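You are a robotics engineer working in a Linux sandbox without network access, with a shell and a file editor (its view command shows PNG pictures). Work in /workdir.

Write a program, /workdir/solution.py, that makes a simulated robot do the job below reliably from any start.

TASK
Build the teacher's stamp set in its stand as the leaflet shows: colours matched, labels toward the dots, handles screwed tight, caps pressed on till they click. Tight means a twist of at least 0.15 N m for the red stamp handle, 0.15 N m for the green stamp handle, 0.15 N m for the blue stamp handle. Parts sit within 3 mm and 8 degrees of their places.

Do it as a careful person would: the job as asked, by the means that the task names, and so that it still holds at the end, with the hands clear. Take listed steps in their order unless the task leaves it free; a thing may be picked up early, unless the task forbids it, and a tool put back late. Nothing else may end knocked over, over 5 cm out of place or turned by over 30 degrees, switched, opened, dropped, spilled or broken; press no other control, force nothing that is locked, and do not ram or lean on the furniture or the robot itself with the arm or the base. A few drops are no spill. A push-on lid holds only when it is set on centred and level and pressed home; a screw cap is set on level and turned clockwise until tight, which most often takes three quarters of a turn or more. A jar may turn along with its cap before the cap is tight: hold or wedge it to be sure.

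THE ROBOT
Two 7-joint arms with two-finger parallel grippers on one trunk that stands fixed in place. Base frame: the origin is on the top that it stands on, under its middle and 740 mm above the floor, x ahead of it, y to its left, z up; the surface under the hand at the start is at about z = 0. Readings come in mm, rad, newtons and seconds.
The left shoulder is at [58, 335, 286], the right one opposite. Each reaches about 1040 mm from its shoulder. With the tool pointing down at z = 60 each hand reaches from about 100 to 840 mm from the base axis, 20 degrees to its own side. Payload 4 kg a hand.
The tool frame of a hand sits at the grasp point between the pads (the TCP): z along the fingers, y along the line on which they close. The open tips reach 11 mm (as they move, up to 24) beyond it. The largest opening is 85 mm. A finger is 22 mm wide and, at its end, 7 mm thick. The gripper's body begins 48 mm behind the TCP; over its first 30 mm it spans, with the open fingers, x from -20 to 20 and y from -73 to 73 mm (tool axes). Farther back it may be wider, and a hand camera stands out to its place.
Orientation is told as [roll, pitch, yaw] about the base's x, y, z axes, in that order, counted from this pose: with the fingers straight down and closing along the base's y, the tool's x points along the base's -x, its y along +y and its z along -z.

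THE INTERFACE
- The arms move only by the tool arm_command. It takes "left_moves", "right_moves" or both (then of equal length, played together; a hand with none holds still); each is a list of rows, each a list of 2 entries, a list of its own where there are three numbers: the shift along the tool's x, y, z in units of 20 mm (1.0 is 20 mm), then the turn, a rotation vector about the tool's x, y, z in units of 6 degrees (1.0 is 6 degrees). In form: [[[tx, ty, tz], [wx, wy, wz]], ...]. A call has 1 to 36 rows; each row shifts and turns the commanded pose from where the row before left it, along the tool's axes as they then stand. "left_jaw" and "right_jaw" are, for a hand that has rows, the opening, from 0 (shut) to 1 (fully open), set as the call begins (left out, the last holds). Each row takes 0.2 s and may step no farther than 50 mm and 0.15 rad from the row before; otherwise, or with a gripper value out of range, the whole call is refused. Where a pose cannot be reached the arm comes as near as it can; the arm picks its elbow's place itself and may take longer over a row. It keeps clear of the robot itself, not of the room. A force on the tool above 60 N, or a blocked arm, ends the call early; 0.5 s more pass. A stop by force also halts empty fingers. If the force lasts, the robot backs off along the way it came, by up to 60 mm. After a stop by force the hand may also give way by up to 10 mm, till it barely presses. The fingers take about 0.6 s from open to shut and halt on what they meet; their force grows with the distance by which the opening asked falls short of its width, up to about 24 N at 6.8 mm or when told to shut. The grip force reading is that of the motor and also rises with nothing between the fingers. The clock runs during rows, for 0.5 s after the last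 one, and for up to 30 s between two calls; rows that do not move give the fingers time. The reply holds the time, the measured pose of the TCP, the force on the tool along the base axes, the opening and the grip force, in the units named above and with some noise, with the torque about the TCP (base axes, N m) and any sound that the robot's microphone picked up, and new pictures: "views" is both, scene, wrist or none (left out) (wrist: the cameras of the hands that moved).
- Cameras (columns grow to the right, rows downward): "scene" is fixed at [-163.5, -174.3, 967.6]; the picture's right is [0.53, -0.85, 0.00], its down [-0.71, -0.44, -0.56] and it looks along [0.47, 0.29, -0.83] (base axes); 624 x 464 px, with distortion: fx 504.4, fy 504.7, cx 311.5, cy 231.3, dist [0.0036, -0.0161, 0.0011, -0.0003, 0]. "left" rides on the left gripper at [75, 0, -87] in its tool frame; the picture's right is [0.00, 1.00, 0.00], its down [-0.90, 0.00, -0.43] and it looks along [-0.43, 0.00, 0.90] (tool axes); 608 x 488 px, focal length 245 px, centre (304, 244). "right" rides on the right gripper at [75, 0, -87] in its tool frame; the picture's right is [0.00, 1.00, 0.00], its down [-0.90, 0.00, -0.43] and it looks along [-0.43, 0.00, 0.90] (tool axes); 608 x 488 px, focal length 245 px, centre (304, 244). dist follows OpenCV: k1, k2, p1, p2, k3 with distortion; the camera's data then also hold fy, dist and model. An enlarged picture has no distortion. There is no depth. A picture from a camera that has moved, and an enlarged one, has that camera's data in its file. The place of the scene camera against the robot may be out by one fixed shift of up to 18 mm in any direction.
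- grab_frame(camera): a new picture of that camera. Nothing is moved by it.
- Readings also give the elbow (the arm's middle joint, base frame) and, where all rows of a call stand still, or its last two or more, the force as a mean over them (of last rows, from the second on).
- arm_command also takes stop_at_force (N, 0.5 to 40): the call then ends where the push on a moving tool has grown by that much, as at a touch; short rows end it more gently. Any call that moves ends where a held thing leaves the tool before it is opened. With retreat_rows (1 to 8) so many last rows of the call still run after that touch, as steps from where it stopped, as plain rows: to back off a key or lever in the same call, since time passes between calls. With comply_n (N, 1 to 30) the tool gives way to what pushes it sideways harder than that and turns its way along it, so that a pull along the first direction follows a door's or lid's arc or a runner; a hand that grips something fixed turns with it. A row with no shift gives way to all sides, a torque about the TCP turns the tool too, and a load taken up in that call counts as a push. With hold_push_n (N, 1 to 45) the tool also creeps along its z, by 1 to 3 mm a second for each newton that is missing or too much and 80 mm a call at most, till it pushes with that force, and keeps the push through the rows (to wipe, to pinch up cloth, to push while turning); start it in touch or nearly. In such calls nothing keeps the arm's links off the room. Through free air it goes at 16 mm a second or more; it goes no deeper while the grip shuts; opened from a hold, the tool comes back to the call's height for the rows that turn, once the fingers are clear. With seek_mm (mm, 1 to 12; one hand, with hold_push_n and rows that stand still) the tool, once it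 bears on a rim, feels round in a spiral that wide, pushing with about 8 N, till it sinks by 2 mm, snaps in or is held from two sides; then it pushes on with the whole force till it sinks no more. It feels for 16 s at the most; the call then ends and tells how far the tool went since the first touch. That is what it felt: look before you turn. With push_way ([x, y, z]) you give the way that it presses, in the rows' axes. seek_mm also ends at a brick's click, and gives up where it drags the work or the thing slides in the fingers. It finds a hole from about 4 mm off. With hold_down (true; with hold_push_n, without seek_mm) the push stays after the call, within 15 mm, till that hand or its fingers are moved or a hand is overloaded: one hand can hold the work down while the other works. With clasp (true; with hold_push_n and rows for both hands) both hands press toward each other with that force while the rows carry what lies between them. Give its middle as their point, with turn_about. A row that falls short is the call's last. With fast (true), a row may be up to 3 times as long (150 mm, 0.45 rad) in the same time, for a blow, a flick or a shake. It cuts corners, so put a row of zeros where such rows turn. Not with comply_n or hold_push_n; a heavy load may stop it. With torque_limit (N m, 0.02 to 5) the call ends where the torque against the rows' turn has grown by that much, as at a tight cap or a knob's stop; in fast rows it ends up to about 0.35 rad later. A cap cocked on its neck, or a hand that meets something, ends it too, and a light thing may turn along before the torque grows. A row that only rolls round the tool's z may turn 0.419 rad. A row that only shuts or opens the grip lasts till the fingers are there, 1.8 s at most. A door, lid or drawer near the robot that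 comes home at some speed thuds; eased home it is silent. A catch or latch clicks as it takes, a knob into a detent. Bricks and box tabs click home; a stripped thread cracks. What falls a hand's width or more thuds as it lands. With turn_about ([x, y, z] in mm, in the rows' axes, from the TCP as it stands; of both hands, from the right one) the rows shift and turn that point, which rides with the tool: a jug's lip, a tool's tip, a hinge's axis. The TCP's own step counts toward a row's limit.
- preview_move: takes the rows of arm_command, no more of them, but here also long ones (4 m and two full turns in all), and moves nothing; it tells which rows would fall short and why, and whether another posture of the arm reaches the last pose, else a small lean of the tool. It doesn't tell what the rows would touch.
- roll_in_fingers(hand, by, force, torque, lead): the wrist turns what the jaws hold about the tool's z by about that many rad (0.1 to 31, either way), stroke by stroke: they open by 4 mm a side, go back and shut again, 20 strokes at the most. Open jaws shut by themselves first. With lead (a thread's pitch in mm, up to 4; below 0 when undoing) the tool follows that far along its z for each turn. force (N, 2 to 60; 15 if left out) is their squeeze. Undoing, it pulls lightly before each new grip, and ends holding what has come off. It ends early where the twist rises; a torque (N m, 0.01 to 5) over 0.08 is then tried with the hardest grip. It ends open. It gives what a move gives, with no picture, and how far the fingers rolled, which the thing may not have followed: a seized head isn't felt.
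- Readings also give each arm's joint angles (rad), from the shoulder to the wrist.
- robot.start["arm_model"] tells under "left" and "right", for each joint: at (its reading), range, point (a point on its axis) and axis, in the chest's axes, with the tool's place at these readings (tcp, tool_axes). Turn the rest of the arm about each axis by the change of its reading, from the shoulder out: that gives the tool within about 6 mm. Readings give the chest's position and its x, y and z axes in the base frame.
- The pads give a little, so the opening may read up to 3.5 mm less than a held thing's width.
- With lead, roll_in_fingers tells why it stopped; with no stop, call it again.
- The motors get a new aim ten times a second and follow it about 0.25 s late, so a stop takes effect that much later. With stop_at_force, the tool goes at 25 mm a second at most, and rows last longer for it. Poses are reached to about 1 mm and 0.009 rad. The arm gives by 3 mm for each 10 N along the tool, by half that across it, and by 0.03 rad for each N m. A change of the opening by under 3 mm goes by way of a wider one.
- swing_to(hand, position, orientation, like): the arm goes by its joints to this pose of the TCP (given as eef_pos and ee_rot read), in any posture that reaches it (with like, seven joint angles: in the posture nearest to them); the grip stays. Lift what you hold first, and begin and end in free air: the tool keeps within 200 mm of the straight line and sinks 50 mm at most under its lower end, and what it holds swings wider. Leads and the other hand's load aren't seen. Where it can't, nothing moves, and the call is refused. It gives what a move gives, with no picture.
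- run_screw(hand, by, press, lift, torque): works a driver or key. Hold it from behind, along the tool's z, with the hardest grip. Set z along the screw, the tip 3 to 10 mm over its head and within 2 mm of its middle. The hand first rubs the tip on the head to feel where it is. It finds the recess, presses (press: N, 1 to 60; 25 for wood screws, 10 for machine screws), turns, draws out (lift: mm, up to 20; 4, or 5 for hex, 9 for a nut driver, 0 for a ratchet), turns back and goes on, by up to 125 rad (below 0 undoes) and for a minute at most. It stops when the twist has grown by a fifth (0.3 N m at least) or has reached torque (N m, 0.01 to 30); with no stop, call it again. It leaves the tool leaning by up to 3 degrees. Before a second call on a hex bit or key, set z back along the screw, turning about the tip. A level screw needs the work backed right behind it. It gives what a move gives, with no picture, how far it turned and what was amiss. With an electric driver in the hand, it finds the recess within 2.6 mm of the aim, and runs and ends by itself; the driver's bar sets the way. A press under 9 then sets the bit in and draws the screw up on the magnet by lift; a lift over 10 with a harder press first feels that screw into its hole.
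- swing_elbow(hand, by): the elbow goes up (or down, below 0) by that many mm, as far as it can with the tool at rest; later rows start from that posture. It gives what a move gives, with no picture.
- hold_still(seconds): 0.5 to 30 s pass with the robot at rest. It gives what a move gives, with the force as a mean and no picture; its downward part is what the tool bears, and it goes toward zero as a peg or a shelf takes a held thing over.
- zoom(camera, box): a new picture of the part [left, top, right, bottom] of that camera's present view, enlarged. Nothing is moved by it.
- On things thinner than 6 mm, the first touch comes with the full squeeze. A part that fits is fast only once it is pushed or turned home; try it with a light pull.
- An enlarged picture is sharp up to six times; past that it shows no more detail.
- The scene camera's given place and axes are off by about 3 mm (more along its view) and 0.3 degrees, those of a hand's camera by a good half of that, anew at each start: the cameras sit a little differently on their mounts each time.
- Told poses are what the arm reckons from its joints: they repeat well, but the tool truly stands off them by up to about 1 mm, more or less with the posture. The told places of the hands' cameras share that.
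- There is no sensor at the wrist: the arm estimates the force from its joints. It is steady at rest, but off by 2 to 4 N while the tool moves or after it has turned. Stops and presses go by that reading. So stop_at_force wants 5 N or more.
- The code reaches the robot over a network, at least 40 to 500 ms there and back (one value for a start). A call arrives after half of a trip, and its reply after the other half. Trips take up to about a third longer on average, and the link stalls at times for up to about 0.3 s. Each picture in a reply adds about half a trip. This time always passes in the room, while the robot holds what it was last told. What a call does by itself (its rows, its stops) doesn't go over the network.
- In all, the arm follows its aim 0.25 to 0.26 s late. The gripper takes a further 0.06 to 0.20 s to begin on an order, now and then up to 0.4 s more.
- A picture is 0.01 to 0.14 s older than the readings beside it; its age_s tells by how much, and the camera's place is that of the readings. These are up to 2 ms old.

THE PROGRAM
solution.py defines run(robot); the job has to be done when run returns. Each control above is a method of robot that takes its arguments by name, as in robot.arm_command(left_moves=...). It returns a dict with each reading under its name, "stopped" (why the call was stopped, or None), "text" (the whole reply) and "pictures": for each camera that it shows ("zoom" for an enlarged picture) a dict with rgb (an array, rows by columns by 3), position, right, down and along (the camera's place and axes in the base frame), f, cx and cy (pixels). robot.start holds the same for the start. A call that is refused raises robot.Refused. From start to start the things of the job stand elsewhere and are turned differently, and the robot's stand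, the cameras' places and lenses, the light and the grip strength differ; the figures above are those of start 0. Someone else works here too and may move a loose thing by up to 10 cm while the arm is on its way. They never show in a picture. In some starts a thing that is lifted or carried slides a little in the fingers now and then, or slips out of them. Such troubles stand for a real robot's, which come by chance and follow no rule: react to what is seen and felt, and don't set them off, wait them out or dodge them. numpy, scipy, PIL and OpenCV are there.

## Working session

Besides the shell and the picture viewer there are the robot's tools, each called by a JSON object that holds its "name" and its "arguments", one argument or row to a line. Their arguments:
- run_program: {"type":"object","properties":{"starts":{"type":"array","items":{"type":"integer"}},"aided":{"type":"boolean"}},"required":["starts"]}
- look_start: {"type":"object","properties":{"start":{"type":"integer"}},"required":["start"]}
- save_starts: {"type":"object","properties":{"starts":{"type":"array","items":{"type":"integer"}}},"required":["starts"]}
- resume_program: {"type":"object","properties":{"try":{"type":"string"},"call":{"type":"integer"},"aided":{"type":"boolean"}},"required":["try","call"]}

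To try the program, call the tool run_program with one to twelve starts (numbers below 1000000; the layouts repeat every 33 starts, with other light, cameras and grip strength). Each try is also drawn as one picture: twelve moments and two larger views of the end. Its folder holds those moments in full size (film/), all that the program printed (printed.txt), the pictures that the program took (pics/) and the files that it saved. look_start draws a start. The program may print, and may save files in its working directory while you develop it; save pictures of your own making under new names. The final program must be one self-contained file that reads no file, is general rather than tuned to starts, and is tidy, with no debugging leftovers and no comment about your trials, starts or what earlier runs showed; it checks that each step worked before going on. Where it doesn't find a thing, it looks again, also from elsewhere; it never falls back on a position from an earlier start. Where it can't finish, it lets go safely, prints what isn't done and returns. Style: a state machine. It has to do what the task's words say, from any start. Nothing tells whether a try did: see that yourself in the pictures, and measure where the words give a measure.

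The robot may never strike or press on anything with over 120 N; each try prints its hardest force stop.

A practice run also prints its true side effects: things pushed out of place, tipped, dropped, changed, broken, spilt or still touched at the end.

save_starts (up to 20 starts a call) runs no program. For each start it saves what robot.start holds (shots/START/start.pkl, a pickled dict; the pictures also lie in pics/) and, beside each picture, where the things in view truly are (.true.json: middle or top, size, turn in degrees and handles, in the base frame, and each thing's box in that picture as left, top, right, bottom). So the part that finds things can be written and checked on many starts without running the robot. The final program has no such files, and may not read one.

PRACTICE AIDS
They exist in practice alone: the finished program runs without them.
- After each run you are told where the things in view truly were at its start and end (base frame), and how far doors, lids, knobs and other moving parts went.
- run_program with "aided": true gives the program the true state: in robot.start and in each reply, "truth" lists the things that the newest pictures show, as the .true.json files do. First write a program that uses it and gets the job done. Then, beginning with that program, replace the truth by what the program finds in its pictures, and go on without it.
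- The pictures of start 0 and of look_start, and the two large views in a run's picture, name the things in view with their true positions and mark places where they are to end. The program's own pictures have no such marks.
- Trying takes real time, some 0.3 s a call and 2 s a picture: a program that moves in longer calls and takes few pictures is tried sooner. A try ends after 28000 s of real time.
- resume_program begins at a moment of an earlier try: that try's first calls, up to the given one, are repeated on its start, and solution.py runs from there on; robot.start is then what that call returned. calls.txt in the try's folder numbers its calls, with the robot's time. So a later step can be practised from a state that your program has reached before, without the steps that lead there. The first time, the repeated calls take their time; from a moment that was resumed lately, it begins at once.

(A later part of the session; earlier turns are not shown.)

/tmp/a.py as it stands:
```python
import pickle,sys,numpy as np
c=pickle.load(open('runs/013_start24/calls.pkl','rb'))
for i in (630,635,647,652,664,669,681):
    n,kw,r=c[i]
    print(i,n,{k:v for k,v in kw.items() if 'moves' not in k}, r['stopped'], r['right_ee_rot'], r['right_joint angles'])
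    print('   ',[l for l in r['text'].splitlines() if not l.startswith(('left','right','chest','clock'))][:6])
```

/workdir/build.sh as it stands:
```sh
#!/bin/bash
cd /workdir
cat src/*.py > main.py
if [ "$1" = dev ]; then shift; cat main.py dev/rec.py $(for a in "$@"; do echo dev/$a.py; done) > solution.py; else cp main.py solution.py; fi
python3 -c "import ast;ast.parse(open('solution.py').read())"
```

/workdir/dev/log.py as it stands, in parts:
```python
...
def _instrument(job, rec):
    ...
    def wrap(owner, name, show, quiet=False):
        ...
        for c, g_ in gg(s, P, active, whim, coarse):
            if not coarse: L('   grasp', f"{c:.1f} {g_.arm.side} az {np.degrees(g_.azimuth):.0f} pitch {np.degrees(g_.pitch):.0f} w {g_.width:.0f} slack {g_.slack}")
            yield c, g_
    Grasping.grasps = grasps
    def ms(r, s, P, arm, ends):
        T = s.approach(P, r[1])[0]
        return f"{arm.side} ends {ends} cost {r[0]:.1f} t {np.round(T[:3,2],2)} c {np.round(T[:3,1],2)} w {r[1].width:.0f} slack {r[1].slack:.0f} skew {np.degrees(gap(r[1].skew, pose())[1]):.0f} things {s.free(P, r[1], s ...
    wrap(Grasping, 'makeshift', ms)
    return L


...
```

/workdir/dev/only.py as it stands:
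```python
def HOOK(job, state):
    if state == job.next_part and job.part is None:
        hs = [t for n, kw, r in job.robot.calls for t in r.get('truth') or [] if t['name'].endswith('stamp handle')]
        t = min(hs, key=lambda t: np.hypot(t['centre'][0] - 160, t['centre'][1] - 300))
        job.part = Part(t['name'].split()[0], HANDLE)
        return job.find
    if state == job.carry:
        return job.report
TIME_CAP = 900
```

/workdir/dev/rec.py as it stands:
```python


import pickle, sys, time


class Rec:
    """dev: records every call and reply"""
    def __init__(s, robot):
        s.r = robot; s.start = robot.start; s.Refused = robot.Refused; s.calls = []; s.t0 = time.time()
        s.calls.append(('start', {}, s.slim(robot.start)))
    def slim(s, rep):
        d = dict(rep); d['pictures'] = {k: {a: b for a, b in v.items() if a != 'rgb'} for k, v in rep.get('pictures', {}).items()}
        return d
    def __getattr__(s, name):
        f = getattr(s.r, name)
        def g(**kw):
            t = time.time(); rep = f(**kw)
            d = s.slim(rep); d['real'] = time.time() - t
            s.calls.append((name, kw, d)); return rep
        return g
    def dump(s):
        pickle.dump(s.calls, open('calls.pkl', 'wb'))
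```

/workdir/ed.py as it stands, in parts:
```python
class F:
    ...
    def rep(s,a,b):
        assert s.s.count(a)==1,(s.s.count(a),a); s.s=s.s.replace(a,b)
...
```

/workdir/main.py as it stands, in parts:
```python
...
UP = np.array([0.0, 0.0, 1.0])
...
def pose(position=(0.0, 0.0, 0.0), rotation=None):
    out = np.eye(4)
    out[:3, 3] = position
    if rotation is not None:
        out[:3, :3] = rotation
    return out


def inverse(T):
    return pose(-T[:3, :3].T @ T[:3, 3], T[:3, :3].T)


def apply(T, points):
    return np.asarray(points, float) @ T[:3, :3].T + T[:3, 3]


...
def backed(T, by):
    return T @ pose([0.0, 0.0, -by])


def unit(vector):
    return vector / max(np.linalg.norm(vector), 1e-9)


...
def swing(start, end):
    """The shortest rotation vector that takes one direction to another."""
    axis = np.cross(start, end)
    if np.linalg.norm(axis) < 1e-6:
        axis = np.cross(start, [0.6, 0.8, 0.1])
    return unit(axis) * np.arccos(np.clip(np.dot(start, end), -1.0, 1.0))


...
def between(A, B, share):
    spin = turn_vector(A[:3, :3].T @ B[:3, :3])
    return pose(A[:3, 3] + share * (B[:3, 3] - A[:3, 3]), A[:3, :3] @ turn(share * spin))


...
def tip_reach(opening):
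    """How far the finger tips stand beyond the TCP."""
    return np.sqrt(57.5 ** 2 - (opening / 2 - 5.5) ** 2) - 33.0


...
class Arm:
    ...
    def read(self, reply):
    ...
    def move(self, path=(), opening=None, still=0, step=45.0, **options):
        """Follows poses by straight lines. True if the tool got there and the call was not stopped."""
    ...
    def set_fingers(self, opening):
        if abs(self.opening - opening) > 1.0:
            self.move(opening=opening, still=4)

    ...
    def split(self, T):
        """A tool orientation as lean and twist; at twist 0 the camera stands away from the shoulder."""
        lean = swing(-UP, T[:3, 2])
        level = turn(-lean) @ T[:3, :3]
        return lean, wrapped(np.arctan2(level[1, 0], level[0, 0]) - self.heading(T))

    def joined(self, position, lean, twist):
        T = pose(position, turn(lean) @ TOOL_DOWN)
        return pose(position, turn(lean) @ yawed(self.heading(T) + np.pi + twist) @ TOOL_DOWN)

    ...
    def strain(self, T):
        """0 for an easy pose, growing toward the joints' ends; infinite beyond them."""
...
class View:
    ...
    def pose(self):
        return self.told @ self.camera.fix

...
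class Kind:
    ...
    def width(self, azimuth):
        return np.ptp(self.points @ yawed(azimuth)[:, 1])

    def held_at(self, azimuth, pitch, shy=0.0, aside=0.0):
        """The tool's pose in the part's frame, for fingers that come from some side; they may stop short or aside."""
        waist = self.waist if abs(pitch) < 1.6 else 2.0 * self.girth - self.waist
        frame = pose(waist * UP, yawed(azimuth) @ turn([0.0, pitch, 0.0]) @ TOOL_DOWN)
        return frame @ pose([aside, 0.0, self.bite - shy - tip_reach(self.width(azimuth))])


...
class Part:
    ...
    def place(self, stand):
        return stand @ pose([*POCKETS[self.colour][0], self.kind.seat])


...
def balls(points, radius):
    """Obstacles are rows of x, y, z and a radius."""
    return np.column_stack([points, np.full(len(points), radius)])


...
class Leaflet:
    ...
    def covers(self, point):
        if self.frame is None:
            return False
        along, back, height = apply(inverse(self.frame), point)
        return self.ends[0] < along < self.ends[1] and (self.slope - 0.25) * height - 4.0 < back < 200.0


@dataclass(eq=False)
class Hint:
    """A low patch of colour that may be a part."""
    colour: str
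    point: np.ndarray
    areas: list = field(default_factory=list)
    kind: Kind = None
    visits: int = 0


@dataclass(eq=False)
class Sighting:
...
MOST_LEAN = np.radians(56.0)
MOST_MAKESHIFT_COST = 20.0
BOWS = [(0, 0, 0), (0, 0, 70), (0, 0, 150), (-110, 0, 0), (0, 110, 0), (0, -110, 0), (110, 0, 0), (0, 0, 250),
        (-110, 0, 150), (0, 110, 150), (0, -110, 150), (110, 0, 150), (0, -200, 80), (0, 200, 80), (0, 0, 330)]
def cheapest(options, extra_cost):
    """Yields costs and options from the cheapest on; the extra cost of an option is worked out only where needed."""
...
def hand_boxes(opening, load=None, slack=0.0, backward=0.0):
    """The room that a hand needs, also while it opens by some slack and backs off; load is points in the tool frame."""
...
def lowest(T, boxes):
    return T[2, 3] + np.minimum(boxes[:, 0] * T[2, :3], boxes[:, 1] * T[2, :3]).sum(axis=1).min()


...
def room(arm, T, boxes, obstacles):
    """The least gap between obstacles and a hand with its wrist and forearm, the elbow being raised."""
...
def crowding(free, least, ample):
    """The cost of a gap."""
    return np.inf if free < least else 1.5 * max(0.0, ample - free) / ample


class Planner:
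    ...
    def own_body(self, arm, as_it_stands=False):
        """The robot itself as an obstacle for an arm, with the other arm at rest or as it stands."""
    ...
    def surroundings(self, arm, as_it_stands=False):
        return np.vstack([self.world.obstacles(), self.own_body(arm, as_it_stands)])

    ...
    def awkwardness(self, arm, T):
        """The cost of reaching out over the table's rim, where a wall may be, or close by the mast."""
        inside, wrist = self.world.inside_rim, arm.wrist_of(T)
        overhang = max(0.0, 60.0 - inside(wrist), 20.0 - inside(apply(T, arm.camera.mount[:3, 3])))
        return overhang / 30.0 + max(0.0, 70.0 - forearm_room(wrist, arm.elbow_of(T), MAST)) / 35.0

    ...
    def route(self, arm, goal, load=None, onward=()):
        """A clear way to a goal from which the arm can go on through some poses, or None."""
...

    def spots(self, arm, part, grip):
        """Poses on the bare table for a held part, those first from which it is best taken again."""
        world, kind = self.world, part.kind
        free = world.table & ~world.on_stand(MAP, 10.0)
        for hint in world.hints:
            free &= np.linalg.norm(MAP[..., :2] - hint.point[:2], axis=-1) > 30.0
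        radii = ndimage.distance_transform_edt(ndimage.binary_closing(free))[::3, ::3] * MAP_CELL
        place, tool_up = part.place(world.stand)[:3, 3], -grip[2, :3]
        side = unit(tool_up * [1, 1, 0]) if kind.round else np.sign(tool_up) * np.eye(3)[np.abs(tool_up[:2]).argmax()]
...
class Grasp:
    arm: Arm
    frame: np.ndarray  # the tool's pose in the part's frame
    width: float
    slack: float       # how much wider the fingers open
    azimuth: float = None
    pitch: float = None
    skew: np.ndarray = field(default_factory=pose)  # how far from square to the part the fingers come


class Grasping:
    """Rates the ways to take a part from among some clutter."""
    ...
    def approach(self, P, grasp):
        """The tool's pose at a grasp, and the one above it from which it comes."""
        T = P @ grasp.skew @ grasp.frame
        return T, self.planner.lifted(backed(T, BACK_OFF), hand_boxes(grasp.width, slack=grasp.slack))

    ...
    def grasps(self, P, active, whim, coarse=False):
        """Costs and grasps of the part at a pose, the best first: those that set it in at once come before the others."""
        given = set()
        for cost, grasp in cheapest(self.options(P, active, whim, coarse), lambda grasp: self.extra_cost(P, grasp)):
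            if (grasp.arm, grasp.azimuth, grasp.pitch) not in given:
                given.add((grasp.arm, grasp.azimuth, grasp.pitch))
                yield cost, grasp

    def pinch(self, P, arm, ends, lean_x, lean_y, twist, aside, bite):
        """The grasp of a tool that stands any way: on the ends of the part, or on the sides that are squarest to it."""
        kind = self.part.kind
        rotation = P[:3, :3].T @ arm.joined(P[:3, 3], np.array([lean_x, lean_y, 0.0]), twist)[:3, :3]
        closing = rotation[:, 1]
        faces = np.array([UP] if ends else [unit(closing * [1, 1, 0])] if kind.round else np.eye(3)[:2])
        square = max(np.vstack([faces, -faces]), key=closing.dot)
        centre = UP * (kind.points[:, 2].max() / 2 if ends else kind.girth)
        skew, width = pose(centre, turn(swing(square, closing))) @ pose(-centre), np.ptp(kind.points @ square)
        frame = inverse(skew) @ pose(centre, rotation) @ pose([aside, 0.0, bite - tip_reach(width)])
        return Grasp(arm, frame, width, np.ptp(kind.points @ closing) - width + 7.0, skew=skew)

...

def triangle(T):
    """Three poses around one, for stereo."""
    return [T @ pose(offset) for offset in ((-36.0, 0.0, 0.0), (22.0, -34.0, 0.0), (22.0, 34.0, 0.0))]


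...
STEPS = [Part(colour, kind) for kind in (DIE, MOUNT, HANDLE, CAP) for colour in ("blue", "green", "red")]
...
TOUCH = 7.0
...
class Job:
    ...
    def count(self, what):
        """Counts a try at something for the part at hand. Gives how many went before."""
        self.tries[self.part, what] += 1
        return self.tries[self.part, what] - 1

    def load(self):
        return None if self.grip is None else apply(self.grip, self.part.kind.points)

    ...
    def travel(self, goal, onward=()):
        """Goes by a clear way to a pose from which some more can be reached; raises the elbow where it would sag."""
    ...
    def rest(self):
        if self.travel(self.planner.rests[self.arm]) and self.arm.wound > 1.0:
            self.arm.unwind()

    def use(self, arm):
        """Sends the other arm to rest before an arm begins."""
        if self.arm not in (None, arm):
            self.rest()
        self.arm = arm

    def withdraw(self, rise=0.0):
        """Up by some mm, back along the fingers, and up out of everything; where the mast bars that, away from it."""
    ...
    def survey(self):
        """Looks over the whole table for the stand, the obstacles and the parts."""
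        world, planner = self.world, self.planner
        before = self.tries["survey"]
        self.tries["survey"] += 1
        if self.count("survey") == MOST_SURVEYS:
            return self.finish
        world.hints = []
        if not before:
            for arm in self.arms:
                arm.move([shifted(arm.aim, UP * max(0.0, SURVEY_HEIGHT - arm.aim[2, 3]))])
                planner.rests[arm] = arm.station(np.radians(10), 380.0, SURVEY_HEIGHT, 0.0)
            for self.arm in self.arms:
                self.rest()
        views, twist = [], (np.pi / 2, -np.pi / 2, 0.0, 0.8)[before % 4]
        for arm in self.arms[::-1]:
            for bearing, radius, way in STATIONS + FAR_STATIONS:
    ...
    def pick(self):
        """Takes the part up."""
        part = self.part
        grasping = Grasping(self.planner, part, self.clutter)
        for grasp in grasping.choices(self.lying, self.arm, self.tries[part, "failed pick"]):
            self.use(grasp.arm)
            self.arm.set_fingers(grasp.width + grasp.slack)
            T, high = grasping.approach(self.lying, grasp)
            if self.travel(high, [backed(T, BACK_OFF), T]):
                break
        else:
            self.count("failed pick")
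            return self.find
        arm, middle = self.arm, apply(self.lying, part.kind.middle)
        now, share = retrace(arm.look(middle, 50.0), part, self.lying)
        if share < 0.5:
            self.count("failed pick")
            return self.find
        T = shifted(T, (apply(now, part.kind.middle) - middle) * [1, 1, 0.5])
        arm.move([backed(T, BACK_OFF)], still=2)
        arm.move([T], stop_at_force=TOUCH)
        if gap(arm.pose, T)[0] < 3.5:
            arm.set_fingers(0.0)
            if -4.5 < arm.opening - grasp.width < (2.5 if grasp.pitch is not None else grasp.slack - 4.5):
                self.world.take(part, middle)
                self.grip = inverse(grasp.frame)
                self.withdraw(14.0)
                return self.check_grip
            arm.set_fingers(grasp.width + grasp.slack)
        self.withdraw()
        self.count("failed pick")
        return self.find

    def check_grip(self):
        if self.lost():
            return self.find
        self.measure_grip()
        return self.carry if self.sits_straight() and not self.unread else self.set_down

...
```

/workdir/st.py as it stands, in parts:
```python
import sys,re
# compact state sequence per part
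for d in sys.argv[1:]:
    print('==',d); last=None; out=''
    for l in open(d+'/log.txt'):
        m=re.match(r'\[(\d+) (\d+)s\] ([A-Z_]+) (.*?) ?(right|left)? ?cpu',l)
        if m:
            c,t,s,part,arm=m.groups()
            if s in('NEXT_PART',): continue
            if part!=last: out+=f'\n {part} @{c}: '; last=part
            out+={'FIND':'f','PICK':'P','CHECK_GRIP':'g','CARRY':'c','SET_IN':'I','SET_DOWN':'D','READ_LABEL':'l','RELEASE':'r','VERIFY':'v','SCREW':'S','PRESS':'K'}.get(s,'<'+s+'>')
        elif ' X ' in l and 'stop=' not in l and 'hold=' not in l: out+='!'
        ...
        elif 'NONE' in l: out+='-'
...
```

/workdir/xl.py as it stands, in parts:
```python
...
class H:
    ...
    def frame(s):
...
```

```bash
cd /workdir; cat > v/e1.py <<'EOF'
import sys; sys.path.insert(0,'/workdir')
from ed import F
with F('70_plan.py') as f:
    f.rep("MOST_MAKESHIFT_COST = 20.0\n","")
    f.rep('''    azimuth: float = None
    pitch: float = None
    skew: np.ndarray = field(default_factory=pose)  # how far from square to the part the fingers come
''','''    azimuth: float
    pitch: float
''')
    f.rep("T = P @ grasp.skew @ grasp.frame","T = P @ grasp.frame")
    f.between('    def pinch(self','def triangle(','''    def snug_grasp(self, P, arm):
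        """The cost and the grasp, of any lean and turn, that best fits into a tight spot."""
        planner, kind, ground = self.planner, self.part.kind, self.ground(P)
        body, margin = planner.own_body(arm), planner.chance.uniform(-2.0, 6.0)

        def grasp_of(azimuth, pitch, shy, aside):
            azimuth = azimuth if kind.round else np.pi / 2 * round(azimuth / (np.pi / 2))
            return Grasp(arm, kind.held_at(azimuth, pitch, shy, aside), kind.width(azimuth), 7.0, azimuth, pitch)

        def cost(x):
            grasp = grasp_of(*x)
            T, high = self.approach(P, grasp)
            faults = [np.cos(MOST_LEAN + 0.08) + T[2, 2], abs(T[2, 1]) - 0.35, min(arm.strain(T) + arm.strain(high), 5.1) - 5.0,
                      0.05 * (ground + 1.5 - lowest(T, hand_boxes(grasp.width, slack=grasp.slack)))]
            if max(faults) > 0.0:
                return 200.0 + np.maximum(faults, 0.0).sum()
            return (0.6 * max(0.0, 6.0 - self.free(P, grasp, self.things)) + 2.0 * max(0.0, margin - self.free(P, grasp, body))
                    + 0.2 * x[2] + 0.1 * abs(x[3]) + 0.5 * arm.strain(T) + planner.awkwardness(arm, T))

        bounds = [(-4.0, 4.0), (-2.6, 2.6), (0.0, min(kind.bite - 1.0, 5.0)), (-7.0, 7.0)]
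        best = differential_evolution(cost, bounds, strategy="rand1bin", maxiter=60, popsize=16, mutation=(0.3, 0.8),
                                      recombination=0.9, tol=0.0, seed=planner.chance, polish=False)
        return best.fun, grasp_of(*best.x)

    def choices(self, P, active, failed):
        """The grasps to try in turn, after so many picks have failed."""
        if failed % 4 < 3:
            yield from (grasp for _, grasp in itertools.islice(self.grasps(P, active, 0.8 * failed), 16))
        for cost, grasp in sorted((self.snug_grasp(P, arm) for arm in self.planner.arms), key=lambda result: result[0]):
            if cost < 20.0 and self.free(P, grasp, self.things) > -2.0:
                yield grasp


''')
    f.rep('''    def spots(self, arm, part, grip):''','''    def nudges(self, point):
        """Arms, and ways for their shut fingers, that push the end of the leaflet away from a point."""
        tips, way = self.world.leaflet.stroke(point)
        options = []
        for arm, twist in itertools.product(self.arms, np.linspace(-2.1, 2.1, 9)):
            rotation = arm.joined(tips[0], swing(-UP, way), twist)[:3, :3]
            path = [backed(pose(tip, rotation), tip_reach(0.0)) for tip in tips]
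            free = min(room(arm, T, hand_boxes(0.0), self.surroundings(arm)) for T in (path[0], path[-1]))
            cost = max(arm.strain(T) + self.awkwardness(arm, T) for T in path) + crowding(free, 8.0, 18.0)
            options.append((cost, (arm, path)))
        return [option for _, option in cheapest(options, lambda _: 0.0)]

    def spots(self, arm, part, grip):''')
with F('60_world.py') as f:
    f.rep('''        return self.ends[0] < along < self.ends[1] and (self.slope - 0.25) * height - 4.0 < back < 200.0
''','''        return self.ends[0] < along < self.ends[1] and (self.slope - 0.25) * height - 4.0 < back < 200.0

    def is_near(self, point):
        return np.linalg.norm(self.balls[:, :3] - point, axis=1).min(initial=np.inf) < 110.0

    def stroke(self, point):
        """The stops and the direction of a finger tip that pushes the end near a point inward by its edge, then back."""
        along = apply(inverse(self.frame), point)[0]
        end = min(self.ends, key=lambda end: abs(end - along))
        inward, way = np.sign(np.mean(self.ends) - end), unit([0.0, 0.84, -1.0])
        stops = [(-22, -45, 0), (-22, 18, 0), (11, 18, 0), (0, -25, 0), (60, -25, 0), (60, -25, 82), (60, -25, 0)]
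        tips = [[end + inward * aside, 80.0 * self.slope + back, 80.0] + depth * way for aside, depth, back in stops]
        return apply(self.frame, tips), self.frame[:3, :3] @ way
''')
with F('80_job.py') as f:
    f.rep("(2.5 if grasp.pitch is not None else grasp.slack - 4.5)","2.5")
    f.rep('''        part = self.part
        grasping = Grasping(self.planner, part, self.clutter)''','''        part, middle = self.part, apply(self.lying, self.part.kind.middle)
        grasping = Grasping(self.planner, part, self.clutter)''')
    f.rep('''            self.count("failed pick")
            return self.find
        arm, middle = self.arm, apply(self.lying, part.kind.middle)
''','''            barred = self.count("failed pick") and self.world.leaflet.is_near(middle)
            return self.make_room if barred and not self.tries["nudge"] else self.find
        arm = self.arm
''')
    f.rep('''    def check_grip(self):''','''    def make_room(self):
        """Eases the leaflet away from a part that it bars: once only, so that it stays near its place."""
        for arm, path in self.planner.nudges(self.lying[:3, 3])[:6]:
            self.use(arm)
            arm.set_fingers(0.0)
            if self.travel(path[0], path[1:]):
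                self.tries["nudge"] += 1
                arm.move(path[1:], stop_at_force=2.0 * TOUCH)
                self.withdraw()
                self.rest()
                self.world.edges = self.world.edges[:0]
                return self.survey
        return self.find

    def check_grip(self):''')
    f.rep("        world.hints = []\n","        world.hints = [hint for hint in world.hints if hint.kind and not hint.visits]\n")
with F('/workdir/dev/log.py') as f:
    f.between("    def ms(r","    return L",'''    def ms(r, s, P, arm):
        T = s.approach(P, r[1])[0]
        return f"{arm.side} cost {r[0]:.1f} t {np.round(T[:3,2],2)} c {np.round(T[:3,1],2)} w {r[1].width:.0f} things {s.free(P, r[1], s.things):.0f} body {s.free(P, r[1], s.planner.own_body(arm)):.0f}"
    wrap(Grasping, 'snug_grasp', ms)
''')
EOF
python3 v/e1.py; ./build.sh; cat > v/t8.py <<'EOF'
import sys; sys.path.insert(0,'/workdir')
import snap,time,itertools,numpy as np
from main import *
job=snap.load(sys.argv[1]); P=job.lying
g=Grasping(job.planner,job.part,job.clutter)
print(job.world.leaflet.is_near(P[:3,3]))
for arm,path in job.planner.nudges(P[:3,3])[:4]:
    arm.in_reach=lambda p:True; arm.opening=0.0
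    r=job.planner.route(arm,path[0])
    print(arm.side,round(arm.split(path[0])[1],2),np.round(path[0][:3,0],2),r and len(r))
print(np.round([apply(T,[0,0,tip_reach(0)]) for T in path]))
for k in range(2):
  for arm in job.arms:
    t=time.time(); c,gr=g.snug_grasp(P,arm); T,high=g.approach(P,gr)
    print(arm.side,round(c,1),'t',np.round(T[:3,2],2),'c',np.round(T[:3,1],2),'w',round(gr.width),'things',round(g.free(P,gr,g.things)),'body',round(g.free(P,gr,job.planner.own_body(arm))),round(time.time()-t))
EOF
python3 v/t8.py v/snap_015_start107_405.pkl > v/o107.txt 2>&1 & python3 v/t8.py v/snap_015_start110_384.pkl; wait; cat v/o107.txt
```

```text
True
left 0.02 [ 0.4  -0.7  -0.59] 22
left 1.59 [0.92 0.31 0.26] 11
left -1.56 [-0.92 -0.3  -0.26] 34
left -0.51 [-0.11 -0.76 -0.64] 26
[[199. 212. 114.]
 [199. 253.  66.]
 [232. 253.  66.]
 [221. 225.  99.]
 [281. 225.  99.]
 [282. 307.  99.]
 [281. 225.  99.]]
right 6.9 t [-0.02  0.87 -0.49] c [1.   0.03 0.  ] w 29 things -3 body 3 13
left 9.9 t [-0.09  0.81 -0.57] c [-0.99 -0.11 -0.  ] w 28 things -8 body 5 16
right 3.9 t [ 0.04  0.86 -0.5 ] c [ 1.   -0.05  0.  ] w 29 things 2 body -1 16
left 6.7 t [-0.01  0.82 -0.57] c [-1.   -0.02 -0.  ] w 29 things -2 body 0 13
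True
left -1.03 [-0.72 -0.5  -0.48] 5
left 1.59 [0.97 0.14 0.21] 20
left 1.07 [ 0.96 -0.26 -0.12] 17
left 0.02 [ 0.24 -0.76 -0.61] 9
[[150. 226. 114.]
 [154. 266.  66.]
 [187. 262.  66.]
 [173. 236.  99.]
 [232. 229.  99.]
 [242. 310.  99.]
 [232. 229.  99.]]
right 14.2 t [-0.08  0.71 -0.7 ] c [0.95 0.27 0.16] w 29 things -17 body 30 16
left 14.2 t [-0.08  0.69 -0.72] c [-0.95 -0.27 -0.16] w 29 things -17 body 30 9
right 14.7 t [-0.07  0.69 -0.72] c [0.95 0.27 0.16] w 29 things -17 body 30 7
left 14.2 t [-0.08  0.71 -0.7 ] c [-0.95 -0.27 -0.16] w 29 things -17 body 30 10
```

```bash
cd /workdir; sed -i 's/TIME_CAP = 900/TIME_CAP = 800/' dev/only.py; python3 - <<'EOF'
import re
s=open('/workdir/dev/only.py').read()
s=s.replace("    if state == job.carry:\n        return job.report\n","    if state == job.set_down and not job.tries['again']:\n        job.tries['again'] += 1\n    elif job.tries['again']:\n        job.doubts = []\n        STEPS.clear()\n        return job.finish if state != job.report else None\n")
open('/workdir/dev/only.py','w').write(s)
EOF
cat dev/only.py; ./build.sh dev log only
```

```text
def HOOK(job, state):
    if state == job.next_part and job.part is None:
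        hs = [t for n, kw, r in job.robot.calls for t in r.get('truth') or [] if t['name'].endswith('stamp handle')]
        t = min(hs, key=lambda t: np.hypot(t['centre'][0] - 160, t['centre'][1] - 300))
        job.part = Part(t['name'].split()[0], HANDLE)
        return job.find
    if state == job.set_down and not job.tries['again']:
        job.tries['again'] += 1
    elif job.tries['again']:
        job.doubts = []
        STEPS.clear()
        return job.finish if state != job.report else None
TIME_CAP = 800
```

{"name": "run_program", "arguments": {
  "starts": [8,41,107,44],
  "aided": true
}}

```text
start 8: the program ran to its end; ended at 435 s after 214 calls; force stops 0; side effects: none; picture: runs/019_start8/film.png
truly, at the start (base frame, mm): stamp stand middle [412.0, 21.0, 15.0], turned 0.0 degrees; red stamp die middle [626.0, -138.0, 21.0], turned 78.0 degrees; red stamp mount middle [709.0, 120.0, 14.0], turned 33.0 degrees; green stamp die middle [697.0, -183.0, 21.0], turned -71.0 degrees; green stamp mount middle [545.0, -77.0, 10.0], turned 138.0 degrees; blue stamp die middle [768.0, -136.0, 21.0], turned 38.0 degrees; blue stamp mount middle [706.0, 49.0, 14.0], turned 99.0 degrees; small ink pad middle [200.0, 44.0, 19.0], turned -140.0 degrees; red picture cap middle [250.0, -127.0, 6.0], turned 175.0 degrees; green stamp handle middle [318.0, -122.0, 26.0], turned 51.0 degrees; green picture cap middle [572.0, 93.0, 6.0], turned -167.0 degrees; blue stamp handle middle [297.0, -29.0, 34.0], turned 163.0 degrees; blue picture cap middle [61.0, 55.0, 6.0], turned -19.0 degrees; stamp set leaflet middle [395.0, 280.0, 133.0], turned -7.0 degrees; handle board middle [200.0, 50.0, 10.0], turned 0.0 degrees; die tray middle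 [715.0, 55.0, 6.0], turned 90.0 degrees
truly, at the end (base frame, mm): stamp stand middle [412.0, 21.0, 15.0], turned 0.0 degrees; red stamp die middle [626.0, -138.0, 21.0], turned 78.0 degrees; red stamp mount middle [709.0, 120.0, 14.0], turned 33.0 degrees; green stamp die middle [697.0, -183.0, 21.0], turned -71.0 degrees; green stamp mount middle [545.0, -77.0, 10.0], turned 138.0 degrees; blue stamp die middle [768.0, -136.0, 21.0], turned 38.0 degrees; blue stamp mount middle [706.0, 49.0, 14.0], turned 99.0 degrees; small ink pad middle [200.0, 44.0, 19.0], turned -140.0 degrees; red stamp handle middle [425.0, -156.0, 26.0], turned 23.0 degrees; red picture cap middle [250.0, -127.0, 6.0], turned 175.0 degrees; green stamp handle middle [318.0, -122.0, 26.0], turned 51.0 degrees; green picture cap middle [572.0, 93.0, 6.0], turned -167.0 degrees; blue stamp handle middle [297.0, -29.0, 34.0], turned 163.0 degrees; blue picture cap middle [61.0, 55.0, 6.0], turned -19.0 degrees; stamp set leaflet middle [418.0, 313.0, 133.0], turned -14.0 degrees
truly, parts that move: copier power switch turns from 0 (shut) to 50 (open) degrees: 50 at the start, 50 to 50 on the way, 50 at the end
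The stamp set is built.

start 41: the program ran to its end; ended at 464 s after 237 calls; force stops 0; side effects: none; picture: runs/019_start41/film.png
truly, at the start (base frame, mm): stamp stand middle [412.0, 21.0, 15.0], turned 0.0 degrees; red stamp die middle [626.0, -138.0, 21.0], turned 78.0 degrees; red stamp mount middle [709.0, 120.0, 14.0], turned 33.0 degrees; green stamp die middle [697.0, -183.0, 21.0], turned -71.0 degrees; green stamp mount middle [545.0, -77.0, 10.0], turned 138.0 degrees; blue stamp die middle [768.0, -136.0, 21.0], turned 38.0 degrees; blue stamp mount middle [706.0, 49.0, 14.0], turned 99.0 degrees; small ink pad middle [200.0, 44.0, 19.0], turned -140.0 degrees; red picture cap middle [250.0, -127.0, 6.0], turned 175.0 degrees; green stamp handle middle [318.0, -122.0, 26.0], turned 51.0 degrees; green picture cap middle [572.0, 93.0, 6.0], turned -167.0 degrees; blue stamp handle middle [297.0, -29.0, 34.0], turned 163.0 degrees; blue picture cap middle [61.0, 55.0, 6.0], turned -19.0 degrees; stamp set leaflet middle [395.0, 280.0, 133.0], turned -7.0 degrees; handle board middle [200.0, 50.0, 10.0], turned 0.0 degrees; die tray middle [715.0, 55.0, 6.0], turned 90.0 degrees
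truly, at the end (base frame, mm): stamp stand middle [412.0, 21.0, 15.0], turned 0.0 degrees; red stamp die middle [626.0, -138.0, 21.0], turned 78.0 degrees; red stamp mount middle [709.0, 120.0, 14.0], turned 33.0 degrees; green stamp die middle [697.0, -183.0, 21.0], turned -71.0 degrees; green stamp mount middle [545.0, -77.0, 10.0], turned 138.0 degrees; blue stamp die middle [768.0, -136.0, 21.0], turned 38.0 degrees; blue stamp mount middle [706.0, 49.0, 14.0], turned 99.0 degrees; small ink pad middle [200.0, 44.0, 19.0], turned -140.0 degrees; red stamp handle middle [200.0, 210.0, 14.0], turned 30.0 degrees; red picture cap middle [250.0, -127.0, 6.0], turned 175.0 degrees; green stamp handle middle [318.0, -122.0, 26.0], turned 51.0 degrees; green picture cap middle [572.0, 93.0, 6.0], turned -167.0 degrees; blue stamp handle middle [297.0, -29.0, 34.0], turned 163.0 degrees; blue picture cap middle [61.0, 55.0, 6.0], turned -19.0 degrees; stamp set leaflet middle [414.0, 313.0, 133.0], turned -14.0 degrees
truly, parts that move: copier power switch turns from 0 (shut) to 50 (open) degrees: 50 at the start, 50 to 50 on the way, 50 at the end
The stamp set is built.

start 107: the program ran to its end; ended at 420 s after 222 calls; force stops 0; side effects: none; picture: runs/019_start107/film.png
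truly, at the start (base frame, mm): stamp stand middle [412.0, 21.0, 15.0], turned 0.0 degrees; red stamp die middle [626.0, -138.0, 21.0], turned 78.0 degrees; red stamp mount middle [709.0, 120.0, 14.0], turned 33.0 degrees; green stamp die middle [697.0, -183.0, 21.0], turned -71.0 degrees; green stamp mount middle [545.0, -77.0, 10.0], turned 138.0 degrees; blue stamp die middle [768.0, -136.0, 21.0], turned 38.0 degrees; blue stamp mount middle [706.0, 49.0, 14.0], turned 99.0 degrees; small ink pad middle [200.0, 44.0, 19.0], turned -140.0 degrees; red stamp handle middle [165.0, 275.0, 14.0], turned 22.0 degrees; red picture cap middle [250.0, -127.0, 6.0], turned 175.0 degrees; green stamp handle middle [318.0, -122.0, 26.0], turned 51.0 degrees; green picture cap middle [572.0, 93.0, 6.0], turned -167.0 degrees; blue stamp handle middle [297.0, -29.0, 34.0], turned 163.0 degrees; stamp set leaflet middle [395.0, 280.0, 133.0], turned -7.0 degrees; handle board middle [200.0, 50.0, 10.0], turned 0.0 degrees; die tray middle [715.0, 55.0, 6.0], turned 90.0 degrees
truly, at the end (base frame, mm): stamp stand middle [412.0, 21.0, 15.0], turned 0.0 degrees; red stamp die middle [626.0, -138.0, 21.0], turned 78.0 degrees; red stamp mount middle [709.0, 120.0, 14.0], turned 33.0 degrees; green stamp die middle [697.0, -183.0, 21.0], turned -71.0 degrees; green stamp mount middle [545.0, -77.0, 10.0], turned 138.0 degrees; blue stamp die middle [768.0, -136.0, 21.0], turned 38.0 degrees; blue stamp mount middle [706.0, 49.0, 14.0], turned 99.0 degrees; small ink pad middle [200.0, 44.0, 19.0], turned -140.0 degrees; red stamp handle middle [423.0, -157.0, 26.0], turned -14.0 degrees; red picture cap middle [250.0, -127.0, 6.0], turned 175.0 degrees; green stamp handle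 middle [318.0, -122.0, 26.0], turned 51.0 degrees; green picture cap middle [572.0, 93.0, 6.0], turned -167.0 degrees; blue stamp handle middle [297.0, -29.0, 34.0], turned 163.0 degrees; stamp set leaflet middle [414.0, 313.0, 133.0], turned -14.0 degrees
truly, parts that move: copier power switch turns from 0 (shut) to 50 (open) degrees: 50 at the start, 50 to 50 on the way, 50 at the end
The stamp set is built.

start 44: the program ran to its end; ended at 297 s after 138 calls; force stops 0; side effects: none; picture: runs/019_start44/film.png
truly, at the start (base frame, mm): stamp stand middle [415.0, 30.0, 15.0], turned 0.0 degrees; red stamp die middle [582.0, 84.0, 21.0], turned -167.0 degrees; red stamp mount middle [778.0, 235.0, 10.0], turned -91.0 degrees; green stamp die middle [678.0, 30.0, 25.0], turned -162.0 degrees; green stamp mount middle [735.0, -211.0, 10.0], turned 90.0 degrees; blue stamp die middle [557.0, 10.0, 21.0], turned -170.0 degrees; blue stamp mount middle [709.0, 104.0, 14.0], turned -8.0 degrees; small ink pad middle [282.0, -37.0, 19.0], turned 112.0 degrees; red stamp handle middle [396.0, -119.0, 26.0], turned -93.0 degrees; red picture cap middle [323.0, -172.0, 6.0], turned -7.0 degrees; green stamp handle middle [269.0, 164.0, 26.0], turned -96.0 degrees; green picture cap middle [210.0, -64.0, 6.0], turned -149.0 degrees; blue stamp handle middle [157.0, 319.0, 26.0], turned 75.0 degrees; blue picture cap middle [153.0, 97.0, 14.0], turned 107.0 degrees; stamp set leaflet middle [440.0, 290.0, 133.0], turned 0.0 degrees; handle board middle [200.0, 50.0, 10.0], turned 0.0 degrees
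truly, at the end (base frame, mm): stamp stand middle [415.0, 30.0, 15.0], turned 0.0 degrees; red stamp die middle [582.0, 84.0, 21.0], turned -167.0 degrees; red stamp mount middle [778.0, 235.0, 10.0], turned -91.0 degrees; green stamp die middle [678.0, 30.0, 25.0], turned -162.0 degrees; green stamp mount middle [735.0, -211.0, 10.0], turned 90.0 degrees; blue stamp die middle [557.0, 10.0, 21.0], turned -170.0 degrees; blue stamp mount middle [709.0, 104.0, 14.0], turned -8.0 degrees; small ink pad middle [282.0, -37.0, 19.0], turned 112.0 degrees; red stamp handle middle [396.0, -119.0, 26.0], turned -93.0 degrees; red picture cap middle [323.0, -172.0, 6.0], turned -7.0 degrees; green stamp handle middle [269.0, 164.0, 26.0], turned -96.0 degrees; green picture cap middle [210.0, -64.0, 6.0], turned -149.0 degrees; blue stamp handle middle [616.0, -133.0, 26.0], turned -13.0 degrees; blue picture cap middle [153.0, 97.0, 14.0], turned 107.0 degrees; stamp set leaflet middle [440.0, 290.0, 133.0], turned 0.0 degrees
truly, parts that move: copier power switch turns from 0 (shut) to 50 (open) degrees: 50 at the start, 50 to 50 on the way, 50 at the end
The stamp set is built.
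```

```bash
cd /workdir; for s in 41 8; do echo == $s; grep -A200 -m1 '] MAKE_ROOM' runs/019_start$s/log.txt | grep -v 'raise_elbow\|settled\|fit_stand\|add_station' | cut -c1-215 | head -42; done; echo == 107; grep -A200 -m1 '] MAKE_ROOM' runs/019_start107/log.txt | grep 'grasp\|retrace\|move' | cut -c1-200
```

```text
== 41
[143 239s] MAKE_ROOM red handle right cpu 121 real 538
[148 287s]    unwind r swing_to j [ 0.2   0.18  0.04  1.43 -0.    1.54 -1.57] elbow [ 134. -321.  700.] want [ 133. -317.  700.] 
[149 289s]    move l open=0.0 at [443.8 261.4 379.8] w 0.0 F [-1.3, -1.0, -3.3]  
[152 308s]    move l stop=14.0 at [229.3 215.  117.4] off [-0.2 -0.9 -0.3] w 0.0 F [-0.9, 0.0, -1.2]  
[156 314s] SURVEY red handle left cpu 121 real 649
[205 382s] FIND red handle left cpu 139 real 796
[205 382s]    best_hint [166. 271.  15.] [  50.   56. 1025. 1051.  369.] handle v0
[214 400s]    identify red handle (158.4,301.1,10.3 y-83.9 t83.8) q 0.91 ERR [ 0.1  1.1 -0.9] true y22.0 t83 
[214 400s] PICK red handle right cpu 151 real 832
[214 400s]    snug_grasp right cost 5.5 t [ 0.07  0.29 -0.95] c [0.95 0.27 0.16] w 29 things -1 body -0
[214 400s]    snug_grasp left cost 5.8 t [-0.03  0.57 -0.82] c [-0.95 -0.27 -0.16] w 29 things -1 body 30
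[218 430s]    retrace (158.6,300.6,10.0 y-83.4 t82.9) moved [-0.5  0.1 -0.2] 1.0d q 0.99 ERR [ 0.4  0.7 -0.8] true y22.0 t83
[220 434s]    move r stop=7.0 at [166.9 257.4  32.4] off [-0.5 -0.   0. ] w 35.2 F [-1.0, 0.0, 1.4]  
[221 436s]    move r open=0.0 at [167.  257.3  32.3] w 28.7 F [0.7, -0.5, -0.6]  
[223 437s] CHECK_GRIP red handle right cpu 171 real 899
[224 437s]    trace_held (156.1,287.9,97.0 y-84.3 t82.8) moved [-0.7  0.7 -0.4] 1.4d q 0.94 ERR [0.7 0.9 0.3] true y22.0 t84
[224 437s] SET_DOWN red handle right cpu 171 real 900
[224 437s]    spots 60 (198.4,233.5,14.3 y-90.0 t90.0) (222.4,233.5,14.3 y-90.0 t90.0)
[229 448s]    trace_held (198.9,234.7,101.7 y-89.7 t90.3) moved [ 0.2  0.  -0.2] 0.5d q 0.92 ERR [1.  1.  0.5] true y17.0 t91
[231 453s]    move r stop=7.0 at [212.8 189.4  36.3] off [ 0.9 -0.4 -0.6] w 28.7 F [0.2, 0.4, 0.9] foot [199.2 233.2  19.9]  
[232 454s]    move r X stop=7.0 at [212.2 190.8  30.7] off [1.2 0.7 9.8] w 28.7 F [-0.6, -0.8, 0.5] foot [198.6 234.6  14.5] the force on the tool changed by as much as was as 
[235 458s] FIND red handle right cpu 177 real 931
[237 464s]    move r X  at [ 442.7 -259.5  385.3] off [-1.4  2.7  5.3] w 38.4 F [1.2, -1.8, -0.6]  
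[237 464s] REPORT red handle right cpu 177 real 939
[237 464s] END real 939
== 8
[126 226s] MAKE_ROOM red handle left cpu 115 real 508
[127 259s]    move l open=0.0 at [133.8 178.4 124.3] w 0.0 F [1.2, 1.0, -1.2]  
[130 277s]    move l stop=14.0 at [230.1 213.3 118.6] off [-0.6 -0.1  0.9] w 0.0 F [-0.4, -1.0, -0.3]  
[134 286s] SURVEY red handle left cpu 115 real 601
[159 329s]    unwind l swing_to j [ 0.21  0.18  0.05  1.42 -0.01  1.54 -1.56] elbow [136. 319. 700.] want [135. 317. 700.] 
[184 367s] FIND red handle left cpu 133 real 774
[184 367s]    best_hint [166. 271.  14.] [ 142.   60. 1038. 1013.  311.] handle v0
[193 386s]    identify red handle (157.5,300.1,11.0 y-81.2 t83.9) q 0.97 ERR [-0.9  0.1 -0.2] true y22.0 t83 
[193 386s] PICK red handle right cpu 145 real 810
[193 386s]    grasp 19.2 right az 21 pitch -30 w 29 slack 7.0
[197 400s]    retrace (156.9,300.0,11.6 y-82.1 t83.6) moved [ 0.7 -0.3 -0.5] 1.0d q 0.96 ERR [-1.5  0.   0.5] true y22.0 t83
[199 404s]    move r stop=7.0 at [164.9 251.8  31.1] off [-0.8 -0.4  0.3] w 35.3 F [0.0, -2.9, -1.1]  
[200 406s]    move r open=0.0 at [164.9 251.7  31.2] w 28.8 F [-0.3, -2.8, -1.0]  
[202 408s] CHECK_GRIP red handle right cpu 147 real 844
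[203 408s]    trace_held (159.9,262.8,105.9 y-81.6 t84.0) moved [-0.  -0.3  0.5] 0.6d q 0.95 ERR [-0.8 -0.2  0.6] true y21.0 t84
[203 408s] SET_DOWN red handle right cpu 147 real 846
[203 408s]    spots 60 (424.0,-156.0,0.0 y-120.0 t0.0) (568.0,12.0,0.0 y-60.0 t0.0)
[206 419s]    trace_held (423.8,-157.3,83.3 y-120.0 t0.6) moved [ 0.3 -0.1 -0.5] 0.4d q 0.95 ERR [-0.3 -0.   1.3] true y23.0 t0
[208 424s]    move r stop=7.0 at [ 426.6 -142.4   56.9] off [-0.3 -0.3  0.3] w 28.8 F [-1.4, 0.4, 3.0] foot [ 423.7 -156.1    6.2]  
[209 426s]    move r X stop=7.0 at [ 427.7 -141.5   51.4] off [ 0.6  0.4 10.8] w 28.8 F [0.1, -0.3, 0.2] foot [ 424.8 -155.1    0.7] the force on the tool changed by as much as was as 
[212 429s] FIND red handle right cpu 154 real 889
[214 435s] REPORT red handle right cpu 154 real 896
[214 435s] END real 896
== 107
[132 249s]    move l open=0.0 at [134.7 180.1 123.2] w 0.0 F [-1.0, -4.2, 7.2]  
[135 268s]    move l stop=14.0 at [224.9 214.7 118.1] off [-0.1 -0.4  0.4] w 0.0 F [-0.4, -1.0, -1.3]  
[197 365s]    grasp 19.6 right az 372 pitch -30 w 29 slack 7.0
[201 379s]    retrace (158.1,299.9,12.2 y-71.9 t83.3) moved [ 0.3  1.2 -1.2] 1.1d q 0.97 ERR [-0.4 -0.1  1.2] true y22.0 t83
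[203 383s]    move r stop=7.0 at [165.9 251.6  31.4] off [-0.7 -0.3  0.3] w 35.6 F [-1.4, -0.8, -0.7]  
[204 385s]    move r open=0.0 at [167.2 251.6  31.4] w 28.8 F [-1.0, -0.2, -0.6]  
[207 387s]    trace_held (161.5,263.1,105.3 y-71.8 t83.8) moved [0.1 0.  0.5] 0.7d q 0.94 ERR [-1.   0.1  1.1] true y23.0 t83
[214 406s]    trace_held (421.9,-155.9,80.4 y-150.3 t1.0) moved [ 0.3  0.  -0.4] 0.6d q 0.91 ERR [-0.6  1.1  0.4] true y-15.0 t1
[216 411s]    move r stop=7.0 at [ 433.6 -146.5   55.2] off [-0.6 -0.1 -1.6] w 28.8 F [1.2, 0.4, -0.6] foot [ 423.  -156.2    4.5]  
[217 412s]    move r X stop=7.0 at [ 434.  -146.4   50.9] off [-0.7 -0.2 10.1] w 28.8 F [-0.2, 0.0, 1.2] foot [ 4.233e+02 -1.562e+02  3.000e-01] the force on the tool changed by as much as was as 
```

```bash
cd /workdir; python3 - <<'EOF'
import pickle,numpy as np
c=pickle.load(open('runs/019_start107/calls.pkl','rb'))
for i in range(118,138):
    n,k,r=c[i]
    if 'left_eef_pos' in r: print(i,n,r['left_eef_pos'],r['left_ee_rot'],r['left_contact_force'],r['left_moment'],np.round(r['left_joint angles'],2))
EOF
python3 st.py runs/015_start109 runs/015_start106 runs/015_start99
```

```text
119 arm_command [149.1, 233.4, 161.4] [-0.213, -0.562, 1.955] [-0.7, -3.8, 5.9] [-0.05, 0.12, -0.09] [ 1.27  0.3   0.03  2.31  0.19  1.12 -0.13]
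121 arm_command [199.8, 196.4, 136.3] [-0.213, -0.566, 1.955] [-1.4, -4.6, 6.3] [-0.03, 0.04, -0.14] [ 1.19  0.45  0.06  2.18  0.25  1.08 -0.06]
123 arm_command [134.7, 178.4, 123.8] [-0.215, -0.564, 1.955] [-0.2, -2.4, 6.2] [-0.09, 0.22, 0.05] [ 1.35  0.48  0.01  2.2   0.14  1.06 -0.2 ]
126 arm_command [148.1, 234.0, 160.4] [-0.213, -0.562, 1.955] [-0.7, -3.7, 7.4] [-0.06, 0.12, -0.17] [ 1.28  0.3   0.03  2.31  0.19  1.11 -0.13]
128 arm_command [199.9, 197.4, 135.2] [-0.213, -0.566, 1.955] [-1.2, -4.5, 6.7] [0.03, 0.1, -0.16] [ 1.19  0.45  0.07  2.18  0.25  1.08 -0.05]
130 arm_command [134.3, 180.2, 123.2] [-0.214, -0.564, 1.955] [-1.1, -3.7, 6.8] [-0.04, 0.09, -0.05] [ 1.36  0.48  0.02  2.2   0.14  1.05 -0.2 ]
132 arm_command [134.7, 180.1, 123.2] [-0.213, -0.564, 1.955] [-1.0, -4.2, 7.2] [-0.06, 0.04, -0.06] [ 1.35  0.48  0.02  2.2   0.14  1.05 -0.2 ]
134 arm_command [142.1, 211.1, 133.1] [0.51, -0.494, 0.592] [-0.8, -1.3, 4.2] [-0.29, -0.05, 0.1] [ 1.16  0.51 -0.29  2.24  0.31  1.13  0.72]
135 arm_command [224.9, 214.7, 118.1] [0.513, -0.496, 0.59] [-0.4, -1.0, -1.3] [0.29, 0.12, -0.13] [ 1.    0.56 -0.18  2.18  0.46  1.1   0.87]
137 arm_command [221.7, 185.7, 152.0] [0.511, -0.496, 0.59] [-1.2, 0.0, -2.0] [0.33, 0.02, -0.29] [ 1.02  0.51 -0.22  2.07  0.4   1.25  0.91]
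== runs/015_start109

  @0: <SURVEY>^^<CALIBRATE>^
 blue die @86: f^PgcI~rv
 green die @119: fUPgcI~rv
 red die @153: fPgDfPfPgcIcIfPgD<AUDIT>fPgDfPgcIrv
 blue mount @303: flPgcIrv
 green mount @341: flPgcIrv
 red mount @377: flP!gflPgcI~rv
 blue handle @436: fPgcISv
 green handle @471: f^PgcISv
 red handle @506: f^PgcISv
 blue cap @541: f^PgcIK!v
 green cap @577: fP???-gD^^fPgcIK!v
 red cap @639: fPgcIKv
 ink pad @671: fPgcI~rv
  @702: <INSPECT><FINISH><REPORT>
== runs/015_start106

  @0: <SURVEY><CALIBRATE>
 blue die @74: fPgcI~rv
 green die @105: ffPgcI~rv
 red die @148: fPgcIrv
 blue mount @178: flPgcI~cIrv
 green mount @228: flPgcIrv
 red mount @266: fffff<SURVEY>flPgcIrv
 blue handle @377: fPgcISv
 green handle @410: fPgcISv
 red handle @443: f^PgDfPgcISv
 blue cap @506: f^PgcIKv
 green cap @538: ffffPgcIK!v
 red cap @597: fP^gDffPgDfP^gD^fPgcIKv
 ink pad @720: fPgcIrv
  @750: <INSPECT><FINISH>U<REPORT>
== runs/015_start99

  @0: <SURVEY>^^^<CALIBRATE>
 blue die @79: fPfPgcI~rv
 green die @123: fPgcI~rv
 red die @156: fPgcI~rv
 blue mount @187: flPgcI~rv
 green mount @224: fl^PgcIrv
 red mount @264: flPgcI~rv
 blue handle @301: fPgcISv
 green handle @334: f^PgcISv
 red handle @372: fPgcISv
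 blue cap @407: f^P???-???-???-???-???-???-???-???-???-???-???-^^gD^fPgcIK!v
 green cap @506: fPgcIKv
 red cap @538: ffPgDfPgcIKv
 ink pad @601: fPgDfPgcI~rv
  @659: <INSPECT><FINISH><REPORT>
```

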